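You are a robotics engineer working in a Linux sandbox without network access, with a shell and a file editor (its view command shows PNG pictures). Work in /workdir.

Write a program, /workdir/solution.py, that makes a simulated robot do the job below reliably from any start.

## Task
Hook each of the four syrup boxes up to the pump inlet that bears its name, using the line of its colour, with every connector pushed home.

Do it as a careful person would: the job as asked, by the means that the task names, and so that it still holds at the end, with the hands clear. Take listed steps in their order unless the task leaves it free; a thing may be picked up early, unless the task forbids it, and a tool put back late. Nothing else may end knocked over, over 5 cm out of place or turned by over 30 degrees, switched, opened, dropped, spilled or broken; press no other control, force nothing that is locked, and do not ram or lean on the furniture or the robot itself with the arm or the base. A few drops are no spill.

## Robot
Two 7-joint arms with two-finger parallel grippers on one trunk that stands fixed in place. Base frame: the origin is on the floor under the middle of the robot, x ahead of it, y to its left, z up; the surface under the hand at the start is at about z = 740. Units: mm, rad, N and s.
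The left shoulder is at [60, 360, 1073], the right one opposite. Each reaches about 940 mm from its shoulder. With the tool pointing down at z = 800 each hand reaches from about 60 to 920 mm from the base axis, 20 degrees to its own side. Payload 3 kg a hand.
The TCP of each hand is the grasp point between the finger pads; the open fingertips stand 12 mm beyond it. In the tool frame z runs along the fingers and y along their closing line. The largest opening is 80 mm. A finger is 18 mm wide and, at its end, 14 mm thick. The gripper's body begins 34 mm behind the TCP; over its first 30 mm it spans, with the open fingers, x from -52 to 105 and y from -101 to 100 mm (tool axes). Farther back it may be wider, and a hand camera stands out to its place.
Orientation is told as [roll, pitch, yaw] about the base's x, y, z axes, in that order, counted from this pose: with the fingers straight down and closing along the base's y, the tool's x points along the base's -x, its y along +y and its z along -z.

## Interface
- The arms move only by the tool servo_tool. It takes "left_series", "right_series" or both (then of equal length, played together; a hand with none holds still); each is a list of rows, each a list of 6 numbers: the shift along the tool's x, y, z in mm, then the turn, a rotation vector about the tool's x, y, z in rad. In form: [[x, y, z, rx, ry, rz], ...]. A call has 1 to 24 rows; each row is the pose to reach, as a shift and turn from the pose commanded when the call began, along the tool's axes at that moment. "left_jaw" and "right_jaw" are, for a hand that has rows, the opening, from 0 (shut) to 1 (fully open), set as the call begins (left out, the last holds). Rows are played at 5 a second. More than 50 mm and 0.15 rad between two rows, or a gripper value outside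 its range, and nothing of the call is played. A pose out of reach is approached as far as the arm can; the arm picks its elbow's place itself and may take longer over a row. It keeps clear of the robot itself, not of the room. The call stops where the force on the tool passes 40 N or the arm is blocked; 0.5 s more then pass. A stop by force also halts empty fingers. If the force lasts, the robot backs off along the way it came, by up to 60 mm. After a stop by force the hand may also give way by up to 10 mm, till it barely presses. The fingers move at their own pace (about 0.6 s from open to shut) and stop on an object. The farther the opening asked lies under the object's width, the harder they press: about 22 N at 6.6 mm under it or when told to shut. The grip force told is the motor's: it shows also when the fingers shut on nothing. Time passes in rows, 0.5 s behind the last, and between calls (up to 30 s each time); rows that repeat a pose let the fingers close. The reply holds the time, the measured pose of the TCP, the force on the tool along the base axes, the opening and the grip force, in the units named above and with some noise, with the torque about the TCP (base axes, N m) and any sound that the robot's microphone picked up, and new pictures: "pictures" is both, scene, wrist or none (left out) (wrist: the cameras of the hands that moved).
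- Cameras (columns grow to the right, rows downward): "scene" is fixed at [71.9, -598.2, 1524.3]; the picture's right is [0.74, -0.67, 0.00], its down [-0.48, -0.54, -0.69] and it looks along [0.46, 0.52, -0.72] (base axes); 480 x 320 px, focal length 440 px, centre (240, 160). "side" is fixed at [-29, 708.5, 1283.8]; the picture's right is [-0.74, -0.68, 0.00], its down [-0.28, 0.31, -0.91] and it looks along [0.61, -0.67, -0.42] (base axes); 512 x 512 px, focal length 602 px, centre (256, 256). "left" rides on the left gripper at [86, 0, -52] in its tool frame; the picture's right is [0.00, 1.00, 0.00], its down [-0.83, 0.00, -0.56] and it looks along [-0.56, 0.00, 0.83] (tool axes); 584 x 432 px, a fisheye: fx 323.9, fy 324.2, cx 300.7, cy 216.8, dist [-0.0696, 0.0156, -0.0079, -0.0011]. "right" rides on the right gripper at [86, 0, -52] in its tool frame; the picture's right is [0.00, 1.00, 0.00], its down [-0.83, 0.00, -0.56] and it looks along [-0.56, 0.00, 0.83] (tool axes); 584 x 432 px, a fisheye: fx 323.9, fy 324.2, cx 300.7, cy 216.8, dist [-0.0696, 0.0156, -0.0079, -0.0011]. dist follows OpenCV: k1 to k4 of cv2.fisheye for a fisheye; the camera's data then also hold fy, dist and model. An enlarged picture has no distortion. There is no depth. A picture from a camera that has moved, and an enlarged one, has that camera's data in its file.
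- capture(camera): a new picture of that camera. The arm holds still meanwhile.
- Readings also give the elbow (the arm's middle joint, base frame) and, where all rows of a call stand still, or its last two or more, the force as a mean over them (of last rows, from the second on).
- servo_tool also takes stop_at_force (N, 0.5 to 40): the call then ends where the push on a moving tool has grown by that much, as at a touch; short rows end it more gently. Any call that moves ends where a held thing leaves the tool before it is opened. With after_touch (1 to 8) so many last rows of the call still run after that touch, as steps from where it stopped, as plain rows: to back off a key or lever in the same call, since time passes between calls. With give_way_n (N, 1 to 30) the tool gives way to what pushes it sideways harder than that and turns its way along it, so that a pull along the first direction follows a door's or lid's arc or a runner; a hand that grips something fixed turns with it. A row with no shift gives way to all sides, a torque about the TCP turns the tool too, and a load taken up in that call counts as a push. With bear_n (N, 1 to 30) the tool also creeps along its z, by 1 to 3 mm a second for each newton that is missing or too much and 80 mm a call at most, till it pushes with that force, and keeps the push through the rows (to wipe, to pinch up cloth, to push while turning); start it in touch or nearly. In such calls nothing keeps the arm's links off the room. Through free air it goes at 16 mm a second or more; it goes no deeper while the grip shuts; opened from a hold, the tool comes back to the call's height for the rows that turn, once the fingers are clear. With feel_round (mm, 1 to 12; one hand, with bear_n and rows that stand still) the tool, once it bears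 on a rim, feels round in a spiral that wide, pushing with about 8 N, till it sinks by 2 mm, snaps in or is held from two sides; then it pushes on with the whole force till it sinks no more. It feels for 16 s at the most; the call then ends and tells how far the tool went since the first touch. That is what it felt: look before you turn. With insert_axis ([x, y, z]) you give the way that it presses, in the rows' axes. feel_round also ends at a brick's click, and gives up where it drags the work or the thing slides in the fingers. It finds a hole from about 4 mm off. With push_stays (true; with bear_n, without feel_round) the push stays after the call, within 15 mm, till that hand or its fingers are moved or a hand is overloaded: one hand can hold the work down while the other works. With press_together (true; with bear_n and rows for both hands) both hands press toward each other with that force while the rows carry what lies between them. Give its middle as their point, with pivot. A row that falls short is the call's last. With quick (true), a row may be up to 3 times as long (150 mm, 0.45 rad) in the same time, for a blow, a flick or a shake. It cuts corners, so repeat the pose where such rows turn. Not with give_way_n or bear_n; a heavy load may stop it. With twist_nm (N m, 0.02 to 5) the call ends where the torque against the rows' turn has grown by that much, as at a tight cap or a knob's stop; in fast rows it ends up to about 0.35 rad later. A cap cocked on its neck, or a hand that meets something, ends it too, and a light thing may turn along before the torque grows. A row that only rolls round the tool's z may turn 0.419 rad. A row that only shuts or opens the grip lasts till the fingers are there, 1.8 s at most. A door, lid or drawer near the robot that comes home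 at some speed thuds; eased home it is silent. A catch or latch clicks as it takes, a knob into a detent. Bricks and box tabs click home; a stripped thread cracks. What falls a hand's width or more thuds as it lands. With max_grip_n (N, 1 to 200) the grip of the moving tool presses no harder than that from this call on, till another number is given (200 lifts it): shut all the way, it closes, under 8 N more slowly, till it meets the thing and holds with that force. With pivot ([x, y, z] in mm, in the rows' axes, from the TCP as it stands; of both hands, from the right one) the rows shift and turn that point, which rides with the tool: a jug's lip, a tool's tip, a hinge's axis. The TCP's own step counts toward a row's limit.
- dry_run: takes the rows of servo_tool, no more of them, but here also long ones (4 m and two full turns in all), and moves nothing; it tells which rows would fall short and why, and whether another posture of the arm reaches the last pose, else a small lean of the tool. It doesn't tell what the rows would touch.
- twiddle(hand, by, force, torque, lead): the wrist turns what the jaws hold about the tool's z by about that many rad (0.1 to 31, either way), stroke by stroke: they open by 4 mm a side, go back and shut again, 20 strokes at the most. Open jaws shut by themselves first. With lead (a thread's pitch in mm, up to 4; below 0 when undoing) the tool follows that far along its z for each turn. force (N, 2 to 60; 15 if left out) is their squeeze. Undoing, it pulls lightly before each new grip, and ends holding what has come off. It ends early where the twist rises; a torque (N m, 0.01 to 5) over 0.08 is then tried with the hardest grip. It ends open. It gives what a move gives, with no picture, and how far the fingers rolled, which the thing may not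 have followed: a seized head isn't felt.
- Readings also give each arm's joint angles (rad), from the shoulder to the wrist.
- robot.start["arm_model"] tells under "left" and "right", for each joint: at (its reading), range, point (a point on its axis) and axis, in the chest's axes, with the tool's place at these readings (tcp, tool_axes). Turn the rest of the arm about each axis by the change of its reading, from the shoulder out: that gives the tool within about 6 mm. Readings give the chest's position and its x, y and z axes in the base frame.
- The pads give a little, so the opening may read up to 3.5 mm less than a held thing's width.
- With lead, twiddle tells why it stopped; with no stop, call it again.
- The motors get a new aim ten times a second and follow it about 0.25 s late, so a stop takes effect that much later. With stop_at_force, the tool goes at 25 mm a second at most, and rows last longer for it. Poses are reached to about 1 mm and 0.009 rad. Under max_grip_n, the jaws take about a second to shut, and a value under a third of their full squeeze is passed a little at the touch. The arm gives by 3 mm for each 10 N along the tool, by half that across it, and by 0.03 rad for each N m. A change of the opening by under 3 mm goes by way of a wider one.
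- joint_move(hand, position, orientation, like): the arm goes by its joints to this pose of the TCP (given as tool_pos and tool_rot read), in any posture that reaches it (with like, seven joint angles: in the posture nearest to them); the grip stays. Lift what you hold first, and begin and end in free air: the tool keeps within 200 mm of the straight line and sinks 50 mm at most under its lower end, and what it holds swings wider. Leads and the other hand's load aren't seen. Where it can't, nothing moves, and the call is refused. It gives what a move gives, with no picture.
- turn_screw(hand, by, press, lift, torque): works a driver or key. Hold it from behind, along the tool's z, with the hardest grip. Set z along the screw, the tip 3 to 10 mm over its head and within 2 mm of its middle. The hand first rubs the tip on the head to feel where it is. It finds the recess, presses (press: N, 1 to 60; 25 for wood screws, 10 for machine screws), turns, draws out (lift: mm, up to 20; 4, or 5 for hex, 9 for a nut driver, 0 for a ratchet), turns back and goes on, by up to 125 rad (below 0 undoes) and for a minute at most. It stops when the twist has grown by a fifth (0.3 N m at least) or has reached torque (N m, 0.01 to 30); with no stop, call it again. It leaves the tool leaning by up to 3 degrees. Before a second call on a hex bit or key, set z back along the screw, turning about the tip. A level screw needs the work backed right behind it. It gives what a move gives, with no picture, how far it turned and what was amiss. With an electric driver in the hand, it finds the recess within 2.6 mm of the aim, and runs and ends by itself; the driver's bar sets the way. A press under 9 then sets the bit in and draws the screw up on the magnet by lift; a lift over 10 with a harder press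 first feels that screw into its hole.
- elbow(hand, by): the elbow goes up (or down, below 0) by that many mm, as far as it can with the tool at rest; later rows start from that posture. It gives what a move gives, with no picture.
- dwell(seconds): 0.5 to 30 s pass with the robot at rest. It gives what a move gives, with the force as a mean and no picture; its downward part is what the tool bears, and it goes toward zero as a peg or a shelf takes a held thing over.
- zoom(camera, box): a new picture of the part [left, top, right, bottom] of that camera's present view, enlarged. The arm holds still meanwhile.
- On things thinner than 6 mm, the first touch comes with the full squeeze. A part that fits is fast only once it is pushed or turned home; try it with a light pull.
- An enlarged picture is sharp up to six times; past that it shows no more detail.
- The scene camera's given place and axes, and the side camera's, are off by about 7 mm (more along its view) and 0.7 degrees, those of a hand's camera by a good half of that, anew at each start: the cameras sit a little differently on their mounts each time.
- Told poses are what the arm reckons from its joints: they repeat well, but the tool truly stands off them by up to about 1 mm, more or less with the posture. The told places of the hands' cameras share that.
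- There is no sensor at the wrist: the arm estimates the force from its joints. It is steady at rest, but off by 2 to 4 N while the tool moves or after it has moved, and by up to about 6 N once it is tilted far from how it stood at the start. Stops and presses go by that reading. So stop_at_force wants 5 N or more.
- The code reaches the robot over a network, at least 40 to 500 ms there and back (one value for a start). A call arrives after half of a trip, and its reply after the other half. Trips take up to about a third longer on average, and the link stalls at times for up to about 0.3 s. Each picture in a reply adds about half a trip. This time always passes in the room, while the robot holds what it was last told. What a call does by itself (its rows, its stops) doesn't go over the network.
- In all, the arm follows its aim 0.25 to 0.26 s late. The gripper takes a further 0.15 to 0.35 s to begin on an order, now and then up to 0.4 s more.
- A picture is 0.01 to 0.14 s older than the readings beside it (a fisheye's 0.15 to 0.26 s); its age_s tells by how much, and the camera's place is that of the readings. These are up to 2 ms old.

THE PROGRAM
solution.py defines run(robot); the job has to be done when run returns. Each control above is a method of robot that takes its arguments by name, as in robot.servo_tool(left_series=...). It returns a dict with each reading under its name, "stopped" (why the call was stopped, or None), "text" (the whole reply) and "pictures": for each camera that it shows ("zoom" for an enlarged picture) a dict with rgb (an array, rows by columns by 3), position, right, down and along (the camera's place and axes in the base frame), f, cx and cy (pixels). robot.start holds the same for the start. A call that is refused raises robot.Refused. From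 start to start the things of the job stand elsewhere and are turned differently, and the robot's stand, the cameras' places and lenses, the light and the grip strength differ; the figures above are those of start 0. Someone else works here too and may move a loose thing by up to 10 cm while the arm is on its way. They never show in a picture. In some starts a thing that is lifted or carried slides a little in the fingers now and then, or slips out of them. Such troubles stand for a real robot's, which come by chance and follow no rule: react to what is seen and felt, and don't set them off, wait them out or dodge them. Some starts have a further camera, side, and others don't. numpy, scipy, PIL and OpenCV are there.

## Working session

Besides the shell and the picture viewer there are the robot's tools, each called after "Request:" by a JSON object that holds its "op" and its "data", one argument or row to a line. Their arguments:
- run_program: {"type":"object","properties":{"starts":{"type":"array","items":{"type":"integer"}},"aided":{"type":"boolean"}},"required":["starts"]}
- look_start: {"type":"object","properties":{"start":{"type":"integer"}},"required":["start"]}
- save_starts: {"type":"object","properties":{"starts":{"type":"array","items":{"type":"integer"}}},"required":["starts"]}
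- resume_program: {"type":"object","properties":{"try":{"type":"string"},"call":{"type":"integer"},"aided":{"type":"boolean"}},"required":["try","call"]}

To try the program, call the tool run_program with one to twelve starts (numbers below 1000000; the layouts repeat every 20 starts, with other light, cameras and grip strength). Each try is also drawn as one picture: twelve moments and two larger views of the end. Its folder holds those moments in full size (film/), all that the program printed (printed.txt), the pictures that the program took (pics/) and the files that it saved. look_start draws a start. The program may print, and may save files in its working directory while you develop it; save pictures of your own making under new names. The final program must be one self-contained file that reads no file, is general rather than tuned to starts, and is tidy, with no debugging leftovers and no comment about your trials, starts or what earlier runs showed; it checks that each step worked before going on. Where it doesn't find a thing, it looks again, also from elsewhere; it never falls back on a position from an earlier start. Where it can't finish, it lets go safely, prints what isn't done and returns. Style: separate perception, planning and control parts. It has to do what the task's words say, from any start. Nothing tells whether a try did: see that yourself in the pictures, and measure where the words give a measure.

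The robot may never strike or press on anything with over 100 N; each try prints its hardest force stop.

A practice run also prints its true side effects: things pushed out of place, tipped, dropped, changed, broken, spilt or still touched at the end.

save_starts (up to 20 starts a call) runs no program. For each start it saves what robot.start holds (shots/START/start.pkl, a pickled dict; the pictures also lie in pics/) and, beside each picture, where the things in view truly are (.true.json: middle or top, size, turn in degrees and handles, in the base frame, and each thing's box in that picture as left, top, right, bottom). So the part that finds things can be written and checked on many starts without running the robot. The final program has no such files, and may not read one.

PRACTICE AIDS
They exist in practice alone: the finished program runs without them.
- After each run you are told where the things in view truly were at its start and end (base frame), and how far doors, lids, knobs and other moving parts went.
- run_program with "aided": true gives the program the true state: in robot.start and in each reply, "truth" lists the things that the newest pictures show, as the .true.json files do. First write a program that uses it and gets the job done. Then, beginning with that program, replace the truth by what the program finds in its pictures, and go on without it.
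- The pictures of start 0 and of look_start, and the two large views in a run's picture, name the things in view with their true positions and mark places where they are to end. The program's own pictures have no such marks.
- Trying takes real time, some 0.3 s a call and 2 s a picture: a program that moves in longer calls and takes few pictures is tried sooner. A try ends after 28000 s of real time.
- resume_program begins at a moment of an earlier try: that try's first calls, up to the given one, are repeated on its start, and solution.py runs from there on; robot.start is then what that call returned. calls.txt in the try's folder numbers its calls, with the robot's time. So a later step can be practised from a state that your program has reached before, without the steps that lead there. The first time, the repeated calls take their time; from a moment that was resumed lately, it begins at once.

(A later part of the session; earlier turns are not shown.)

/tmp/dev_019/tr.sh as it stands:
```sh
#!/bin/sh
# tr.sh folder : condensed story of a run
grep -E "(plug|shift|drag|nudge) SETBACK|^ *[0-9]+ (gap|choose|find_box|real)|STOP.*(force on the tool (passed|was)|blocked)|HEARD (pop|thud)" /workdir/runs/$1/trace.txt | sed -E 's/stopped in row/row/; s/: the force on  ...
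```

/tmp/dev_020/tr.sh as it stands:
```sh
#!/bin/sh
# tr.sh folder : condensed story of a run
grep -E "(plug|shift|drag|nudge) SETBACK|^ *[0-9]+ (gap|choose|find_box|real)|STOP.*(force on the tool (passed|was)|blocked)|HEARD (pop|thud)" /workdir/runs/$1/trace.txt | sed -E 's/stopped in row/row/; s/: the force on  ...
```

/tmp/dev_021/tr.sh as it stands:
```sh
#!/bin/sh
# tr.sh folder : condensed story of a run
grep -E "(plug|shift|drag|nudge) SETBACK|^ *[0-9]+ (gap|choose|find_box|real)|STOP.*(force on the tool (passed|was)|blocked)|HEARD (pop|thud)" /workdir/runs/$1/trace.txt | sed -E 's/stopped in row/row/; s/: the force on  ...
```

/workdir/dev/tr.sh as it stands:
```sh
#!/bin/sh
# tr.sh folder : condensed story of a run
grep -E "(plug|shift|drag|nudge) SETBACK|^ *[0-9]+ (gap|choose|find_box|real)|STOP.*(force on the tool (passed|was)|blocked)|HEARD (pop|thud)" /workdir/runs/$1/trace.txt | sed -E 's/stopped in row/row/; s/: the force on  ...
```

Request:
{"op": "run_program", "data": {
  "starts": [100,101,102,103,104,105,106,107,108,109,110,111],
  "aided": false
}}

```text
start 100: the program ran to its end; ended at 1039 s after 430 calls; force stops 0; side effects: none; picture: runs/022_start100/film.png
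truly, at the start (base frame, mm): orange syrup line middle [431.0, -97.0, 744.0]; orange connector middle [382.0, 194.0, 751.0], turned 10.0 degrees; orange connector middle [481.0, -388.0, 751.0], turned -171.0 degrees; red syrup line middle [490.0, 58.0, 747.0]; red connector middle [462.0, 351.0, 751.0], turned 1.0 degrees; red connector middle [542.0, -233.0, 755.0], turned -169.0 degrees; brown syrup line middle [515.0, -73.0, 744.0]; brown connector middle [493.0, 221.0, 751.0], turned 4.0 degrees; brown connector middle [532.0, -367.0, 751.0], turned -176.0 degrees; green syrup line middle [589.0, 107.0, 744.0]; green connector middle [603.0, 402.0, 751.0], turned -3.0 degrees; green connector middle [570.0, -187.0, 751.0], turned 177.0 degrees; lime syrup box middle [725.0, 187.0, 835.0], turned -80.0 degrees; orange syrup box middle [723.0, -213.0, 835.0], turned -91.0 degrees; tea syrup box middle [756.0, -361.0, 835.0], turned -88.0 degrees; cola syrup box middle [763.0, 360.0, 835.0], turned -88.0 degrees
truly, at the end (base frame, mm): orange syrup line middle [513.0, -77.0, 764.0]; orange connector middle [670.0, 73.0, 790.0], turned -90.0 degrees; orange connector middle [623.0, -211.0, 790.0], turned -91.0 degrees; red syrup line middle [557.0, 139.0, 772.0]; red connector middle [663.0, 357.0, 790.0], turned -88.0 degrees; red connector middle [670.0, 13.0, 790.0], turned -90.0 degrees; brown syrup line middle [557.0, -154.0, 764.0]; brown connector middle [670.0, -47.0, 790.0], turned -91.0 degrees; brown connector middle [656.0, -365.0, 790.0], turned -88.0 degrees; green syrup line middle [512.0, 40.0, 757.0]; green connector middle [627.0, 170.0, 790.0], turned -80.0 degrees; green connector middle [670.0, -107.0, 790.0], turned -90.0 degrees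; tea syrup box middle [756.0, -361.0, 835.0], turned -88.0 degrees; cola syrup box middle [763.0, 360.0, 835.0], turned -88.0 degrees; orange syrup box middle [723.0, -213.0, 835.0], turned -91.0 degrees; lime syrup box middle [725.0, 187.0, 835.0], turned -80.0 degrees
Trying again: the hand has no room at the green connector.

start 101: the program ran to its end; ended at 1287 s after 602 calls; force stops 0; side effects: none; picture: runs/022_start101/film.png
truly, at the start (base frame, mm): orange syrup line middle [262.0, 91.0, 744.0]; orange connector middle [241.0, 386.0, 751.0], turned 4.0 degrees; orange connector middle [279.0, -203.0, 751.0], turned -176.0 degrees; red syrup line middle [335.0, 8.0, 744.0]; red connector middle [333.0, 303.0, 751.0], turned 0.0 degrees; red connector middle [332.0, -287.0, 751.0], turned 180.0 degrees; brown syrup line middle [474.0, -43.0, 744.0]; brown connector middle [481.0, 253.0, 751.0], turned -4.0 degrees; brown connector middle [477.0, -338.0, 751.0], turned -178.0 degrees; green syrup line middle [456.0, 192.0, 744.0]; green connector middle [468.0, 487.0, 751.0], turned -3.0 degrees; green connector middle [439.0, -103.0, 751.0], turned 177.0 degrees; orange syrup box middle [585.0, -126.0, 835.0], turned -100.0 degrees; tea syrup box middle [607.0, -301.0, 835.0], turned -114.0 degrees; cola syrup box middle [600.0, 437.0, 835.0], turned -91.0 degrees; lime syrup box middle [610.0, 291.0, 835.0], turned -94.0 degrees
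truly, at the end (base frame, mm): orange syrup line middle [362.0, 50.0, 762.0]; orange connector middle [520.0, 173.0, 790.0], turned -90.0 degrees; orange connector middle [486.0, -109.0, 790.0], turned -100.0 degrees; red syrup line middle [389.0, 243.0, 764.0]; red connector middle [500.0, 439.0, 790.0], turned -91.0 degrees; red connector middle [520.0, 113.0, 790.0], turned -90.0 degrees; brown syrup line middle [399.0, -52.0, 763.0]; brown connector middle [519.0, 54.0, 790.0], turned -92.0 degrees; brown connector middle [516.0, -260.0, 790.0], turned -114.0 degrees; green syrup line middle [378.0, 146.0, 761.0]; green connector middle [510.0, 298.0, 790.0], turned -93.0 degrees; green connector middle [520.0, -7.0, 790.0], turned -90.0 degrees; cola syrup box middle [600.0, 437.0, 835.0], turned -91.0 degrees; tea syrup box middle [607.0, -301.0, 835.0], turned -114.0 degrees; lime syrup box middle [610.0, 291.0, 835.0], turned -94.0 degrees; orange syrup box middle [585.0, -126.0, 835.0], turned -100.0 degrees

start 102: the program ran to its end; ended at 900 s after 409 calls; force stops 0; side effects: none; picture: runs/022_start102/film.png
truly, at the start (base frame, mm): orange syrup line middle [370.0, 41.0, 744.0]; orange connector middle [422.0, 331.0, 751.0], turned -10.0 degrees; orange connector middle [320.0, -250.0, 751.0], turned 170.0 degrees; red syrup line middle [369.0, -96.0, 746.0]; red connector middle [364.0, 199.0, 751.0], turned 0.0 degrees; red connector middle [366.0, -391.0, 751.0], turned -180.0 degrees; brown syrup line middle [446.0, -153.0, 746.0]; brown connector middle [431.0, 140.0, 751.0], turned 3.0 degrees; brown connector middle [468.0, -445.0, 751.0], turned -178.0 degrees; green syrup line middle [452.0, -109.0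, 746.0]; green connector middle [502.0, 180.0, 751.0], turned -9.0 degrees; green connector middle [409.0, -399.0, 751.0], turned 171.0 degrees; orange syrup box middle [616.0, -266.0, 835.0], turned -103.0 degrees; lime syrup box middle [638.0, 164.0, 835.0], turned -88.0 degrees; tea syrup box middle [643.0, -469.0, 835.0], turned -124.0 degrees; cola syrup box middle [640.0, 309.0, 835.0], turned -83.0 degrees
truly, at the end (base frame, mm): orange syrup line middle [407.0, -118.0, 762.0]; orange connector middle [570.0, 23.0, 790.0], turned -90.0 degrees; orange connector middle [519.0, -244.0, 790.0], turned -103.0 degrees; red syrup line middle [430.0, 100.0, 763.0]; red connector middle [540.0, 297.0, 789.0], turned -83.0 degrees; red connector middle [570.0, -37.0, 790.0], turned -89.0 degrees; brown syrup line middle [456.0, -189.0, 764.0]; brown connector middle [570.0, -97.0, 790.0], turned -90.0 degrees; brown connector middle [560.0, -413.0, 790.0], turned -124.0 degrees; green syrup line middle [422.0, -5.0, 759.0]; green connector middle [538.0, 161.0, 790.0], turned -87.0 degrees; green connector middle [570.0, -157.0, 790.0], turned -90.0 degrees; cola syrup box middle [640.0, 309.0, 835.0], turned -83.0 degrees; orange syrup box middle [616.0, -266.0, 835.0], turned -103.0 degrees; tea syrup box middle [643.0, -469.0, 835.0], turned -124.0 degrees; lime syrup box middle [638.0, 164.0, 835.0], turned -88.0 degrees

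start 103: the program ran to its end; ended at 1055 s after 459 calls; force stops 0; side effects: none; picture: runs/022_start103/film.png
truly, at the start (base frame, mm): orange syrup line middle [376.0, 7.0, 744.0]; orange connector middle [364.0, 302.0, 751.0], turned 2.0 degrees; orange connector middle [384.0, -288.0, 751.0], turned -178.0 degrees; red syrup line middle [412.0, 179.0, 744.0]; red connector middle [392.0, 473.0, 751.0], turned 3.0 degrees; red connector middle [427.0, -116.0, 751.0], turned -177.0 degrees; brown syrup line middle [452.0, 49.0, 744.0]; brown connector middle [463.0, 344.0, 751.0], turned -3.0 degrees; brown connector middle [437.0, -246.0, 751.0], turned 178.0 degrees; green syrup line middle [514.0, -4.0, 744.0]; green connector middle [512.0, 291.0, 751.0], turned 0.0 degrees; green connector middle [511.0, -299.0, 751.0], turned 180.0 degrees; orange syrup box middle [680.0, -116.0, 835.0], turned -91.0 degrees; tea syrup box middle [659.0, -292.0, 835.0], turned -97.0 degrees; lime syrup box middle [680.0, 295.0, 835.0], turned -99.0 degrees; cola syrup box middle [699.0, 460.0, 835.0], turned -84.0 degrees
truly, at the end (base frame, mm): orange syrup line middle [466.0, 17.0, 763.0]; orange connector middle [620.0, 173.0, 790.0], turned -90.0 degrees; orange connector middle [580.0, -115.0, 790.0], turned -90.0 degrees; red syrup line middle [504.0, 225.0, 773.0]; red connector middle [600.0, 448.0, 790.0], turned -83.0 degrees; red connector middle [620.0, 113.0, 790.0], turned -89.0 degrees; brown syrup line middle [485.0, -57.0, 763.0]; brown connector middle [620.0, 53.0, 790.0], turned -90.0 degrees; brown connector middle [560.0, -279.0, 790.0], turned -98.0 degrees; green syrup line middle [472.0, 153.0, 757.0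]; green connector middle [581.0, 311.0, 790.0], turned -99.0 degrees; green connector middle [620.0, -7.0, 790.0], turned -89.0 degrees; tea syrup box middle [659.0, -292.0, 835.0], turned -97.0 degrees; lime syrup box middle [680.0, 295.0, 835.0], turned -99.0 degrees; cola syrup box middle [699.0, 460.0, 835.0], turned -84.0 degrees; orange syrup box middle [680.0, -116.0, 835.0], turned -91.0 degrees

start 104: the program ran to its end; ended at 1119 s after 487 calls; force stops 0; side effects: none; picture: runs/022_start104/film.png
truly, at the start (base frame, mm): orange syrup line middle [259.0, -60.0, 744.0]; orange connector middle [232.0, 227.0, 751.0], turned -10.0 degrees; orange connector middle [343.0, -339.0, 751.0], turned -169.0 degrees; red syrup line middle [297.0, 56.0, 744.0]; red connector middle [253.0, 347.0, 751.0], turned 4.0 degrees; red connector middle [286.0, -232.0, 751.0], turned 163.0 degrees; brown syrup line middle [413.0, 120.0, 744.0]; brown connector middle [396.0, 413.0, 751.0], turned 2.0 degrees; brown connector middle [361.0, -162.0, 751.0], turned 151.0 degrees; green syrup line middle [382.0, 48.0, 745.0]; green connector middle [362.0, 310.0, 751.0], turned -31.0 degrees; green connector middle [449.0, -218.0, 751.0], turned 172.0 degrees; tea syrup box middle [546.0, -310.0, 835.0], turned -88.0 degrees; orange syrup box middle [611.0, -175.0, 835.0], turned -86.0 degrees; lime syrup box middle [609.0, 246.0, 835.0], turned -94.0 degrees; cola syrup box middle [544.0, 386.0, 835.0], turned -91.0 degrees
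truly, at the end (base frame, mm): orange syrup line middle [380.0, -43.0, 762.0]; orange connector middle [520.0, 123.0, 790.0], turned -90.0 degrees; orange connector middle [511.0, -182.0, 790.0], turned -86.0 degrees; red syrup line middle [366.0, 184.0, 763.0]; red connector middle [444.0, 387.0, 790.0], turned -89.0 degrees; red connector middle [520.0, 63.0, 790.0], turned -90.0 degrees; brown syrup line middle [388.0, -95.0, 765.0]; brown connector middle [520.0, 3.0, 790.0], turned -90.0 degrees; brown connector middle [446.0, -313.0, 790.0], turned 90.0 degrees; green syrup line middle [379.0, 102.0, 760.0]; green connector middle [509.0, 252.0, 790.0], turned -92.0 degrees; green connector middle [520.0, -57.0, 790.0], turned -90.0 degrees; cola syrup box middle [544.0, 386.0, 835.0], turned -91.0 degrees; tea syrup box middle [546.0, -310.0, 835.0], turned -88.0 degrees; lime syrup box middle [609.0, 246.0, 835.0], turned -94.0 degrees; orange syrup box middle [611.0, -175.0, 835.0], turned -86.0 degrees

start 105: the program ran to its end; ended at 887 s after 419 calls; force stops 1, the hardest at 40 N; side effects: none; picture: runs/022_start105/film.png
truly, at the start (base frame, mm): orange syrup line middle [366.0, 36.0, 744.0]; orange connector middle [370.0, 331.0, 751.0], turned -1.0 degrees; orange connector middle [356.0, -259.0, 751.0], turned 179.0 degrees; red syrup line middle [461.0, 163.0, 744.0]; red connector middle [531.0, 448.0, 751.0], turned -16.0 degrees; red connector middle [411.0, -128.0, 751.0], turned 168.0 degrees; brown syrup line middle [502.0, -92.0, 744.0]; brown connector middle [492.0, 201.0, 751.0], turned 4.0 degrees; brown connector middle [507.0, -386.0, 751.0], turned -178.0 degrees; green syrup line middle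 [556.0, 60.0, 744.0]; green connector middle [564.0, 354.0, 751.0], turned -8.0 degrees; green connector middle [575.0, -234.0, 751.0], turned -174.0 degrees; orange syrup box middle [715.0, -192.0, 835.0], turned -85.0 degrees; lime syrup box middle [660.0, 261.0, 835.0], turned -82.0 degrees; tea syrup box middle [720.0, -332.0, 835.0], turned -90.0 degrees; cola syrup box middle [685.0, 424.0, 835.0], turned -75.0 degrees
truly, at the end (base frame, mm): orange syrup line middle [488.0, -51.0, 765.0]; orange connector middle [620.0, 123.0, 790.0], turned -89.0 degrees; orange connector middle [615.0, -200.0, 789.0], turned -86.0 degrees; red syrup line middle [493.0, 174.0, 770.0]; red connector middle [588.0, 398.0, 790.0], turned -75.0 degrees; red connector middle [620.0, 63.0, 790.0], turned -90.0 degrees; brown syrup line middle [513.0, -118.0, 764.0]; brown connector middle [620.0, 3.0, 790.0], turned -91.0 degrees; brown connector middle [620.0, -332.0, 790.0], turned -90.0 degrees; green syrup line middle [457.0, 87.0, 756.0]; green connector middle [561.0, 246.0, 790.0], turned -82.0 degrees; green connector middle [620.0, -57.0, 790.0], turned -90.0 degrees; cola syrup box middle [685.0, 424.0, 835.0], turned -75.0 degrees; lime syrup box middle [660.0, 261.0, 835.0], turned -82.0 degrees; tea syrup box middle [720.0, -332.0, 835.0], turned -90.0 degrees; orange syrup box middle [716.0, -192.0, 835.0], turned -85.0 degrees

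start 106: the program ran to its end; ended at 2635 s after 1208 calls; force stops 0; side effects: none; picture: runs/022_start106/film.png
truly, at the start (base frame, mm): orange syrup line middle [377.0, -41.0, 744.0]; orange connector middle [335.0, 251.0, 751.0], turned 8.0 degrees; orange connector middle [416.0, -334.0, 751.0], turned -172.0 degrees; red syrup line middle [395.0, 120.0, 745.0]; red connector middle [394.0, 415.0, 751.0], turned 0.0 degrees; red connector middle [385.0, -176.0, 754.0], turned 178.0 degrees; brown syrup line middle [435.0, 40.0, 745.0]; brown connector middle [458.0, 335.0, 751.0], turned -5.0 degrees; brown connector middle [418.0, -254.0, 756.0], turned 178.0 degrees; green syrup line middle [521.0, 41.0, 744.0]; green connector middle [544.0, 335.0, 751.0], turned -5.0 degrees; green connector middle [493.0, -253.0, 751.0], turned 175.0 degrees; orange syrup box middle [690.0, -176.0, 835.0], turned -74.0 degrees; lime syrup box middle [690.0, 230.0, 835.0], turned -94.0 degrees; cola syrup box middle [694.0, 430.0, 835.0], turned -62.0 degrees; tea syrup box middle [698.0, -380.0, 835.0], turned -122.0 degrees
truly, at the end (base frame, mm): orange syrup line middle [458.0, 8.0, 763.0]; orange connector middle [619.0, 123.0, 789.0], turned -90.0 degrees; orange connector middle [576.0, -143.0, 789.0], turned -93.0 degrees; red syrup line middle [487.0, 178.0, 762.0]; red connector middle [605.0, 383.0, 790.0], turned -62.0 degrees; red connector middle [620.0, 63.0, 790.0], turned -90.0 degrees; brown syrup line middle [493.0, -99.0, 764.0]; brown connector middle [602.0, 32.0, 755.0], turned -104.0 degrees; brown connector middle [613.0, -327.0, 790.0], turned -122.0 degrees; green syrup line middle [468.0, 88.0, 760.0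]; green connector middle [591.0, 237.0, 790.0], turned -94.0 degrees; green connector middle [620.0, -57.0, 790.0], turned -90.0 degrees; tea syrup box middle [698.0, -380.0, 835.0], turned -122.0 degrees; cola syrup box middle [694.0, 430.0, 835.0], turned -62.0 degrees; lime syrup box middle [690.0, 230.0, 835.0], turned -94.0 degrees; orange syrup box middle [679.0, -150.0, 835.0], turned -94.0 degrees
Trying again: the connector didn't click home.
Trying again: the brown connector is not where it was.
Trying again: the connector didn't click home.
Trying again: the connector didn't click home.
Trying again: the connector didn't click home.
Trying again: the fingers can't get down to the brown connector's collar.
Trying again: the connector didn't click home.
Trying again: the left hand lost its hold.
Trying again: the connector didn't click home.
Trying again: the brown connector is not where it was.
Trying again: the left hand was held up on its way.
Trying again: the left hand was held up on its way.
Trying again: the left hand was held up on its way.
Trying again: the left hand was held up on its way.
Trying again: the brown connector has come out of its pump port.
Trying again: the brown connector is not where it was.
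Trying again: the brown connector is not where it was.
Not done: the tea line is not in its pump port.

start 107: the program ran to its end; ended at 1109 s after 473 calls; force stops 0; side effects: none; picture: runs/022_start107/film.png
truly, at the start (base frame, mm): orange syrup line middle [358.0, 10.0, 744.0]; orange connector middle [332.0, 304.0, 751.0], turned 5.0 degrees; orange connector middle [380.0, -284.0, 751.0], turned -175.0 degrees; red syrup line middle [420.0, 93.0, 744.0]; red connector middle [407.0, 388.0, 751.0], turned 2.0 degrees; red connector middle [429.0, -202.0, 751.0], turned -178.0 degrees; brown syrup line middle [461.0, 113.0, 744.0]; brown connector middle [448.0, 409.0, 751.0], turned 4.0 degrees; brown connector middle [460.0, -182.0, 751.0], turned -180.0 degrees; green syrup line middle [506.0, -6.0, 744.0]; green connector middle [545.0, 286.0, 751.0], turned -8.0 degrees; green connector middle [463.0, -298.0, 751.0], turned 172.0 degrees; orange syrup box middle [668.0, -118.0, 835.0], turned -94.0 degrees; cola syrup box middle [702.0, 451.0, 835.0], turned -90.0 degrees; lime syrup box middle [680.0, 299.0, 835.0], turned -95.0 degrees; tea syrup box middle [695.0, -273.0, 835.0], turned -98.0 degrees
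truly, at the end (base frame, mm): orange syrup line middle [463.0, 32.0, 763.0]; orange connector middle [620.0, 173.0, 790.0], turned -90.0 degrees; orange connector middle [568.0, -111.0, 790.0], turned -94.0 degrees; red syrup line middle [489.0, 255.0, 761.0]; red connector middle [602.0, 451.0, 790.0], turned -90.0 degrees; red connector middle [620.0, 113.0, 790.0], turned -90.0 degrees; brown syrup line middle [512.0, -36.0, 766.0]; brown connector middle [620.0, 53.0, 790.0], turned -90.0 degrees; brown connector middle [596.0, -260.0, 790.0], turned -98.0 degrees; green syrup line middle [508.0, 87.0, 768.0]; green connector middle [580.0, 307.0, 789.0], turned 86.0 degrees; green connector middle [620.0, -7.0, 790.0], turned -90.0 degrees; lime syrup box middle [680.0, 299.0, 835.0], turned -95.0 degrees; cola syrup box middle [702.0, 451.0, 835.0], turned -90.0 degrees; tea syrup box middle [695.0, -273.0, 835.0], turned -98.0 degrees; orange syrup box middle [669.0, -118.0, 835.0], turned -94.0 degrees

start 108: the program ran to its end; ended at 1115 s after 457 calls; force stops 0; side effects: none; picture: runs/022_start108/film.png
truly, at the start (base frame, mm): orange syrup line middle [463.0, -157.0, 746.0]; orange connector middle [425.0, 129.0, 751.0], turned 21.0 degrees; orange connector middle [451.0, -450.0, 751.0], turned 177.0 degrees; red syrup line middle [390.0, -68.0, 744.0]; red connector middle [403.0, 226.0, 751.0], turned -3.0 degrees; red connector middle [372.0, -363.0, 751.0], turned 177.0 degrees; brown syrup line middle [485.0, 24.0, 746.0]; brown connector middle [456.0, 314.0, 751.0], turned 15.0 degrees; brown connector middle [532.0, -265.0, 751.0], turned -163.0 degrees; green syrup line middle [578.0, -71.0, 744.0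]; green connector middle [560.0, 224.0, 751.0], turned 3.0 degrees; green connector middle [593.0, -365.0, 751.0], turned -177.0 degrees; orange syrup box middle [679.0, -234.0, 835.0], turned -92.0 degrees; lime syrup box middle [679.0, 186.0, 835.0], turned -90.0 degrees; tea syrup box middle [719.0, -379.0, 835.0], turned -87.0 degrees; cola syrup box middle [715.0, 355.0, 835.0], turned -89.0 degrees
truly, at the end (base frame, mm): orange syrup line middle [483.0, -115.0, 762.0]; orange connector middle [620.0, 73.0, 790.0], turned -90.0 degrees; orange connector middle [579.0, -230.0, 790.0], turned -92.0 degrees; red syrup line middle [486.0, 175.0, 763.0]; red connector middle [615.0, 352.0, 790.0], turned -88.0 degrees; red connector middle [620.0, 13.0, 790.0], turned -90.0 degrees; brown syrup line middle [488.0, -210.0, 760.0]; brown connector middle [620.0, -47.0, 790.0], turned -90.0 degrees; brown connector middle [619.0, -384.0, 789.0], turned -87.0 degrees; green syrup line middle [464.0, 41.0, 757.0]; green connector middle [579.0, 185.0, 790.0], turned -90.0 degrees; green connector middle [620.0, -107.0, 790.0], turned -90.0 degrees; cola syrup box middle [715.0, 355.0, 835.0], turned -89.0 degrees; tea syrup box middle [719.0, -379.0, 835.0], turned -87.0 degrees; orange syrup box middle [679.0, -234.0, 835.0], turned -92.0 degrees; lime syrup box middle [679.0, 186.0, 835.0], turned -90.0 degrees

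start 109: the program ran to its end; ended at 1073 s after 458 calls; force stops 0; side effects: none; picture: runs/022_start109/film.png
truly, at the start (base frame, mm): orange syrup line middle [393.0, -159.0, 745.0]; orange connector middle [343.0, 122.0, 751.0], turned 28.0 degrees; orange connector middle [397.0, -453.0, 751.0], turned -179.0 degrees; red syrup line middle [399.0, 15.0, 746.0]; red connector middle [369.0, 307.0, 751.0], turned 1.0 degrees; red connector middle [442.0, -277.0, 751.0], turned -172.0 degrees; brown syrup line middle [547.0, -60.0, 744.0]; brown connector middle [488.0, 230.0, 751.0], turned 9.0 degrees; brown connector middle [583.0, -352.0, 751.0], turned -171.0 degrees; green syrup line middle [499.0, -98.0, 746.0]; green connector middle [546.0, 179.0, 751.0], turned 8.0 degrees; green connector middle [523.0, -368.0, 751.0], turned -146.0 degrees; lime syrup box middle [662.0, 141.0, 835.0], turned -92.0 degrees; orange syrup box middle [709.0, -288.0, 835.0], turned -104.0 degrees; tea syrup box middle [720.0, -432.0, 835.0], turned -90.0 degrees; cola syrup box middle [698.0, 322.0, 835.0], turned -74.0 degrees
truly, at the end (base frame, mm): orange syrup line middle [481.0, -137.0, 763.0]; orange connector middle [620.0, 23.0, 790.0], turned -90.0 degrees; orange connector middle [612.0, -264.0, 790.0], turned -104.0 degrees; red syrup line middle [492.0, 83.0, 763.0]; red connector middle [602.0, 294.0, 789.0], turned -74.0 degrees; red connector middle [620.0, -37.0, 790.0], turned -90.0 degrees; brown syrup line middle [517.0, -213.0, 768.0]; brown connector middle [620.0, -97.0, 790.0], turned -90.0 degrees; brown connector middle [620.0, -432.0, 790.0], turned -90.0 degrees; green syrup line middle [490.0, -55.0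, 762.0]; green connector middle [561.0, 144.0, 789.0], turned -92.0 degrees; green connector middle [620.0, -157.0, 790.0], turned -89.0 degrees; cola syrup box middle [698.0, 322.0, 835.0], turned -74.0 degrees; tea syrup box middle [720.0, -432.0, 835.0], turned -90.0 degrees; orange syrup box middle [709.0, -288.0, 835.0], turned -104.0 degrees; lime syrup box middle [662.0, 141.0, 835.0], turned -92.0 degrees

start 110: the program ran to its end; ended at 1094 s after 463 calls; force stops 0; side effects: none; picture: runs/022_start110/film.png
truly, at the start (base frame, mm): orange syrup line middle [260.0, -77.0, 744.0]; orange connector middle [254.0, 218.0, 751.0], turned 1.0 degrees; orange connector middle [262.0, -372.0, 751.0], turned -179.0 degrees; red syrup line middle [286.0, 118.0, 744.0]; red connector middle [260.0, 411.0, 751.0], turned 5.0 degrees; red connector middle [309.0, -177.0, 751.0], turned -175.0 degrees; brown syrup line middle [449.0, 135.0, 744.0]; brown connector middle [421.0, 429.0, 751.0], turned 5.0 degrees; brown connector middle [472.0, -159.0, 751.0], turned -175.0 degrees; green syrup line middle [390.0, 77.0, 744.0]; green connector middle [377.0, 372.0, 751.0], turned 2.0 degrees; green connector middle [399.0, -218.0, 751.0], turned -178.0 degrees; orange syrup box middle [597.0, -172.0, 835.0], turned -86.0 degrees; tea syrup box middle [602.0, -332.0, 835.0], turned -84.0 degrees; cola syrup box middle [596.0, 433.0, 835.0], turned -72.0 degrees; lime syrup box middle [612.0, 254.0, 835.0], turned -81.0 degrees
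truly, at the end (base frame, mm): orange syrup line middle [370.0, -31.0, 763.0]; orange connector middle [520.0, 123.0, 790.0], turned -89.0 degrees; orange connector middle [498.0, -178.0, 790.0], turned -87.0 degrees; red syrup line middle [400.0, 180.0, 765.0]; red connector middle [501.0, 401.0, 790.0], turned -71.0 degrees; red connector middle [520.0, 63.0, 790.0], turned -90.0 degrees; brown syrup line middle [406.0, -129.0, 765.0]; brown connector middle [520.0, 3.0, 790.0], turned -90.0 degrees; brown connector middle [503.0, -342.0, 790.0], turned 95.0 degrees; green syrup line middle [377.0, 84.0, 760.0]; green connector middle [513.0, 239.0, 789.0], turned -82.0 degrees; green connector middle [520.0, -57.0, 790.0], turned -90.0 degrees; cola syrup box middle [596.0, 433.0, 835.0], turned -72.0 degrees; tea syrup box middle [602.0, -332.0, 835.0], turned -84.0 degrees; lime syrup box middle [612.0, 254.0, 835.0], turned -81.0 degrees; orange syrup box middle [598.0, -172.0, 835.0], turned -86.0 degrees

start 111: the program ran to its end; ended at 1034 s after 445 calls; force stops 0; side effects: none; picture: runs/022_start111/film.png
truly, at the start (base frame, mm): orange syrup line middle [324.0, -9.0, 744.0]; orange connector middle [316.0, 286.0, 751.0], turned 1.0 degrees; orange connector middle [328.0, -304.0, 751.0], turned -179.0 degrees; red syrup line middle [423.0, 128.0, 744.0]; red connector middle [444.0, 422.0, 751.0], turned -5.0 degrees; red connector middle [398.0, -166.0, 751.0], turned 176.0 degrees; brown syrup line middle [473.0, 123.0, 744.0]; brown connector middle [502.0, 417.0, 751.0], turned -6.0 degrees; brown connector middle [440.0, -170.0, 751.0], turned 174.0 degrees; green syrup line middle [502.0, -45.0, 744.0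]; green connector middle [527.0, 249.0, 751.0], turned -5.0 degrees; green connector middle [473.0, -338.0, 751.0], turned 175.0 degrees; cola syrup box middle [653.0, 395.0, 835.0], turned -82.0 degrees; lime syrup box middle [670.0, 258.0, 835.0], turned -90.0 degrees; orange syrup box middle [670.0, -192.0, 835.0], turned -90.0 degrees; tea syrup box middle [660.0, -331.0, 835.0], turned -93.0 degrees
truly, at the end (base frame, mm): orange syrup line middle [433.0, -32.0, 763.0]; orange connector middle [570.0, 124.0, 790.0], turned -91.0 degrees; orange connector middle [570.0, -192.0, 790.0], turned -90.0 degrees; red syrup line middle [441.0, 181.0, 762.0]; red connector middle [554.0, 381.0, 790.0], turned -82.0 degrees; red connector middle [570.0, 63.0, 790.0], turned -90.0 degrees; brown syrup line middle [454.0, -117.0, 764.0]; brown connector middle [570.0, 3.0, 790.0], turned -90.0 degrees; brown connector middle [560.0, -326.0, 790.0], turned -93.0 degrees; green syrup line middle [442.0, 82.0, 758.0]; green connector middle [570.0, 258.0, 790.0], turned -89.0 degrees; green connector middle [570.0, -57.0, 790.0], turned -90.0 degrees; cola syrup box middle [653.0, 395.0, 835.0], turned -82.0 degrees; tea syrup box middle [660.0, -331.0, 835.0], turned -93.0 degrees; lime syrup box middle [670.0, 258.0, 835.0], turned -90.0 degrees; orange syrup box middle [670.0, -192.0, 835.0], turned -90.0 degrees
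```

```bash
cd /workdir/dev; cp ../solution.py /tmp/solution_022.py; mkdir -p /tmp/dev_022; cp p[0-9]*.py /tmp/dev_022/; sh tr.sh 022_start106 140; grep -E "^ *[0-9]+ (ports|push_home|fit_mount)" /workdir/runs/022_start106/trace.txt | cut -c1-420 | sed 's/ p0.0 r0//g'
```

```text
 35 choose  -> [right Plug right pump:green at 495 -252 y-93 grasp y0 l15 cost 42 roll -20 easy 1 tube 33]
 70 choose  -> [left Plug left pump:brown at 457 333 y84 grasp y0 l23 cost 0 roll 0 easy 1 tube 23]
 98 plug SETBACK the connector didn't click home
109 choose  -> [left Shift left pump:brown at 476 89 y-9 grasp y90 l10 cost 38 goal 508 54 f77 l10]
111 shift SETBACK the brown connector is not where it was
118 choose  -> [left Plug left pump:orange at 335 248 y99 grasp y0 l23 cost 9 roll 0 easy 1 tube 19]
151 choose  -> [right Shift right pump:brown at 421 -252 y-78 grasp y100 l-20 cost 59 goal 475 -201 f26 l-20]
176 choose  -> [left Shift left pump:red at 379 -164 y-87 grasp y90 l10 cost 20 goal 344 -180 f-3 l10]
202 choose  -> [right Plug right pump:brown at 470 -207 y-54 grasp y0 l23 cost 0 roll 0 easy 1 tube 19]
231 plug SETBACK the connector didn't click home
240 choose  -> [right Plug right pump:brown at 487 -195 y-48 grasp y0 l27 cost 3 roll 0 easy 1 tube 12]
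270 plug SETBACK the connector didn't click home
281 choose  -> [left Plug left pump:brown at 503 -199 y-45 grasp y0 l19 cost 7 roll 0 easy 1 tube 21]
315 plug SETBACK the connector didn't click home
328 choose  -> [left Drag left pump:brown at 604 18 y-36 grasp y-3 l-0 cost 47 goal 388 127 f-39 l-0]
352 choose  -> [right Plug right pump:brown at 515 60 y-42 grasp y0 l19 cost 9 roll 0 easy 1 tube -4]
361 plug SETBACK the fingers can't get down to the brown connector's collar
374 choose  -> [right Shift right pump:brown at 520 58 y-42 grasp y90 l10 cost 55 goal 518 -24 f39 l10]
399 choose  -> [right Plug right pump:brown at 522 -19 y-57 grasp y0 l31 cost 7 roll 0 easy 1 tube 5]
427 plug SETBACK the connector didn't click home
436 choose  -> [right Shift right pump:red at 360 -187 y-102 grasp y90 l-0 cost 33 goal 424 -203 f1 l-0]
461 choose  -> [left Plug left pump:red at 425 -203 y-87 grasp y0 l23 cost 0 roll 0 easy 1 tube 11]
500 choose  -> [left Drag left pump:brown at 607 -4 y-33 grasp y37 l-0 cost 85 goal 434 77 f4 l-0]
526 choose  -> [left Plug left pump:brown at 536 68 y-9 grasp y0 l27 cost 35 roll 0 easy 0 tube -2]
540   servo l t1297 n10 {'stop_at_force': 12.0} p [552   8 869.5] r [  0 -26  -1. ] F [-1  0 -1.6] w 0 HEARD thud STOP row 7 (left hand): th
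542 plug SETBACK the left hand lost its hold
555 choose  -> [left Plug left pump:brown at 525 -210 y-30 grasp y0 l31 cost 16 roll 0 easy 1 tube 13]
593 choose  -> [left Plug left box:orange at 391 -220 y-69 grasp y0 l23 cost 13 roll 0 easy 1 tube 48]
631 choose  -> [left Shift left box:green at 548 343 y84 grasp y-90 l-0 cost 32 goal 484 359 f6 l-0]
659 choose  -> [left Plug left box:green at 487 361 y93 grasp y0 l19 cost 23 roll 0 easy 1 tube 49]
690 plug SETBACK the connector didn't click home
699 choose  -> [left Plug left box:red at 383 369 y66 grasp y0 l19 cost 71 roll -25 easy 1 tube 34]
733 choose  -> [left Shift left box:green at 488 370 y57 grasp y-90 l-0 cost 40 goal 456 354 f-29 l-0]
764 choose  -> [left Plug left box:green at 456 360 y51 grasp y0 l23 cost 24 roll 0 easy 1 tube 29]
800 choose  -> [left Drag left box:brown at 601 29 y-27 grasp y56 l-0 cost 46 goal 364 -61 f29 l-0]
802 drag SETBACK the brown connector is not where it was
810 choose  -> [None None]
818 find_box box:green P(605 236 789 y-4) -> P(605 236 789 y-4)
825 choose  -> [left Drag left box:brown at 602 25 y-15 grasp y46 l-0 cost 41 goal 365 -60 f31 l-0]
836 drag SETBACK the left hand was held up on its way
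846 choose  -> [None None]
854 find_box box:green P(605 236 789 y-4) -> P(605 236 789 y-4)
861 choose  -> [left Drag left box:brown at 601 25 y-15 grasp y42 l-0 cost 43 goal 361 -56 f27 l-0]
872 drag SETBACK the left hand was held up on its way
882 choose  -> [None None]
890 find_box box:green P(605 236 789 y-4) -> P(605 236 789 y-4)
896 find_box box:orange P(607 -199 789 y15) -> P(607 -199 789 y15)
903 choose  -> [left Drag left box:brown at 601 25 y-15 grasp y41 l-0 cost 42 goal 359 -51 f26 l-0]
912   servo l t2091 n5 {'stop_at_force': 12.0} p [452 -32.  789.4] r [-0  0.  26. ] F [-2  2 -1.6] w 5 HEARD pop STOP row 2 (left hand); the
914 drag SETBACK the left hand was held up on its way
925 gap pump:red -> 1.10
928 gap pump:orange -> 0.88
931 gap box:green -> 0.92
934 gap box:red -> 0.93
939 gap box:orange -> -1.07
942 gap pump:green -> -1.20
945 gap pump:brown -> 10.43
962 choose  -> [None None]
970 find_box box:green P(605 236 789 y-4) -> P(605 236 789 y-4)
976 find_box box:orange P(607 -199 789 y15) -> P(607 -199 789 y15)
983 choose  -> [left Drag left box:brown at 607 7 y15 grasp y6 l-0 cost 39 goal 355 -43 f21 l-0]
995 drag SETBACK the left hand was held up on its way
1015 find_box box:orange P(607 -199 789 y15) -> P(593 -144 y-4)
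1022 choose  -> [right Plug right box:brown at 535 11 y18 grasp y0 l19 cost 37 roll 10 easy 1 tube -4]
1060 gap pump:red -> 1.27
1063 gap pump:orange -> 3.92
1079 gap box:green -> 0.98
1082 gap box:red -> 0.80
1087 gap box:brown -> -0.31
1090 gap box:orange -> 2.13
1093 gap pump:green -> -1.19
1098 gap pump:brown -> None
1105 choose  -> [left Drag left pump:brown at 614 129 y102 grasp y-70 l-0 cost 131 goal 421 -2 f32 l-0]
1107 drag SETBACK the brown connector is not where it was
1116 choose  -> [right Plug right pump:brown at 439 -79 y-81 grasp y0 l31 cost 18 roll 0 easy 1 tube -2]
1118 plug SETBACK the brown connector is not where it was
1124 choose  -> [None None]
1132 find_box box:green P(605 236 789 y-4) -> P(605 236 789 y-4)
1136 choose  -> [None None]
1144 find_box box:red P(617 390 789 y28) -> P(617 390 789 y28)
1148 choose  -> [None None]
1156 find_box box:green P(605 236 789 y-4) -> P(605 236 789 y-4)
1162 find_box box:brown P(625 -334 y-31) -> P(625 -334 y-31)
1168 find_box box:red P(617 390 789 y28) -> P(617 390 789 y28)
1174 find_box box:orange P(593 -144 y-4) -> P(593 -144 y-4)
1178 choose  -> [None None]
1181 gap pump:red -> 1.51
1184 gap pump:orange -> 0.31
1187 gap box:green -> 0.90
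1190 gap box:red -> 0.84
1195 gap box:brown -> -0.32
1198 gap box:orange -> 2.12
1201 gap pump:green -> -0.92
1207 real 4158 s, cpu 124 s
 16 fit_mount  -> [-3.8  1.8  0.6  0.  -0.   0. ]
 28 fit_mount  -> [-5.6 -3.2  1.7  0.   0.  -0. ]
 28 ports pump:green P(634.4 -56.9 790.0 y0.0); pump:brown P(634.3 3.0 790.0 y0.2); pump:red P(634.2 63.0 790.0 y0.1); pump:orange P(634.3 123.0 790.0 y0.6); box:green P(604.1 235.5 790.0 y-4.0); box:brown P(625.7 -334.1 790.0 y-31.7); box:red P(617.1 388.9 790.0 y28.0); box:orange P(607.9 -199.5 790.0 y15.8)
 50 push_home P(619.5 -56.4 789.9 y-0.0 p0.0 r-20) tool P(591.9 -54.7 794.6 y-174.8 p-14.1 r-159)
 86 push_home P(618.5 3.1 789.7 y0.1) tool P(589.7 3.1 795.6 y-179.9 p-23.0 r180)
133 push_home P(618.5 123.0 789.8 y0.6) tool P(589.7 122.7 795.7 y-179.4 p-23.0 r180)
217 push_home P(619.4 3.6 789.8 y-0.0) tool P(590.6 3.6 795.7 y180.0 p-23.0 r180)
255 push_home P(611.2 2.4 794.0 y-0.9) tool P(582.0 2.9 799.9 y179.1 p-27.0 r180)
298 push_home P(612.4 2.4 794.0 y-0.9) tool P(584.1 2.8 799.2 y179.1 p-19.0 r180)
415 push_home P(613.6 3.5 793.2 y-0.5) tool P(583.9 3.8 799.5 y179.5 p-31.0 r180)
476 push_home P(618.1 63.4 789.7 y0.1) tool P(589.4 63.3 795.5 y-179.9 p-23.0 r180)
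570 push_home P(614.2 3.1 792.4 y-0.3) tool P(584.5 3.2 797.8 y179.7 p-31.0 r180)
609 push_home P(591.9 -203.8 789.6 y15.8) tool P(564.2 -211.6 795.9 y-164.2 p-23.0 r180)
675 push_home P(588.8 236.9 789.7 y-4.1) tool P(560.7 238.9 795.5 y175.9 p-19.0 r180)
715 push_home P(602.7 382.6 789.6 y28.0 p0.0 r-25) tool P(576.7 371.4 794.5 y-143.7 p-17.2 r-154)
779 push_home P(587.9 237.6 789.5 y-4.0) tool P(559.2 239.6 795.8 y176.0 p-23.0 r180)
1038 push_home P(612.2 -325.8 790.0 y-31.7 p0.0 r10) tool P(587.8 -311.7 794.9 y144.8 p-18.7 r169)
```

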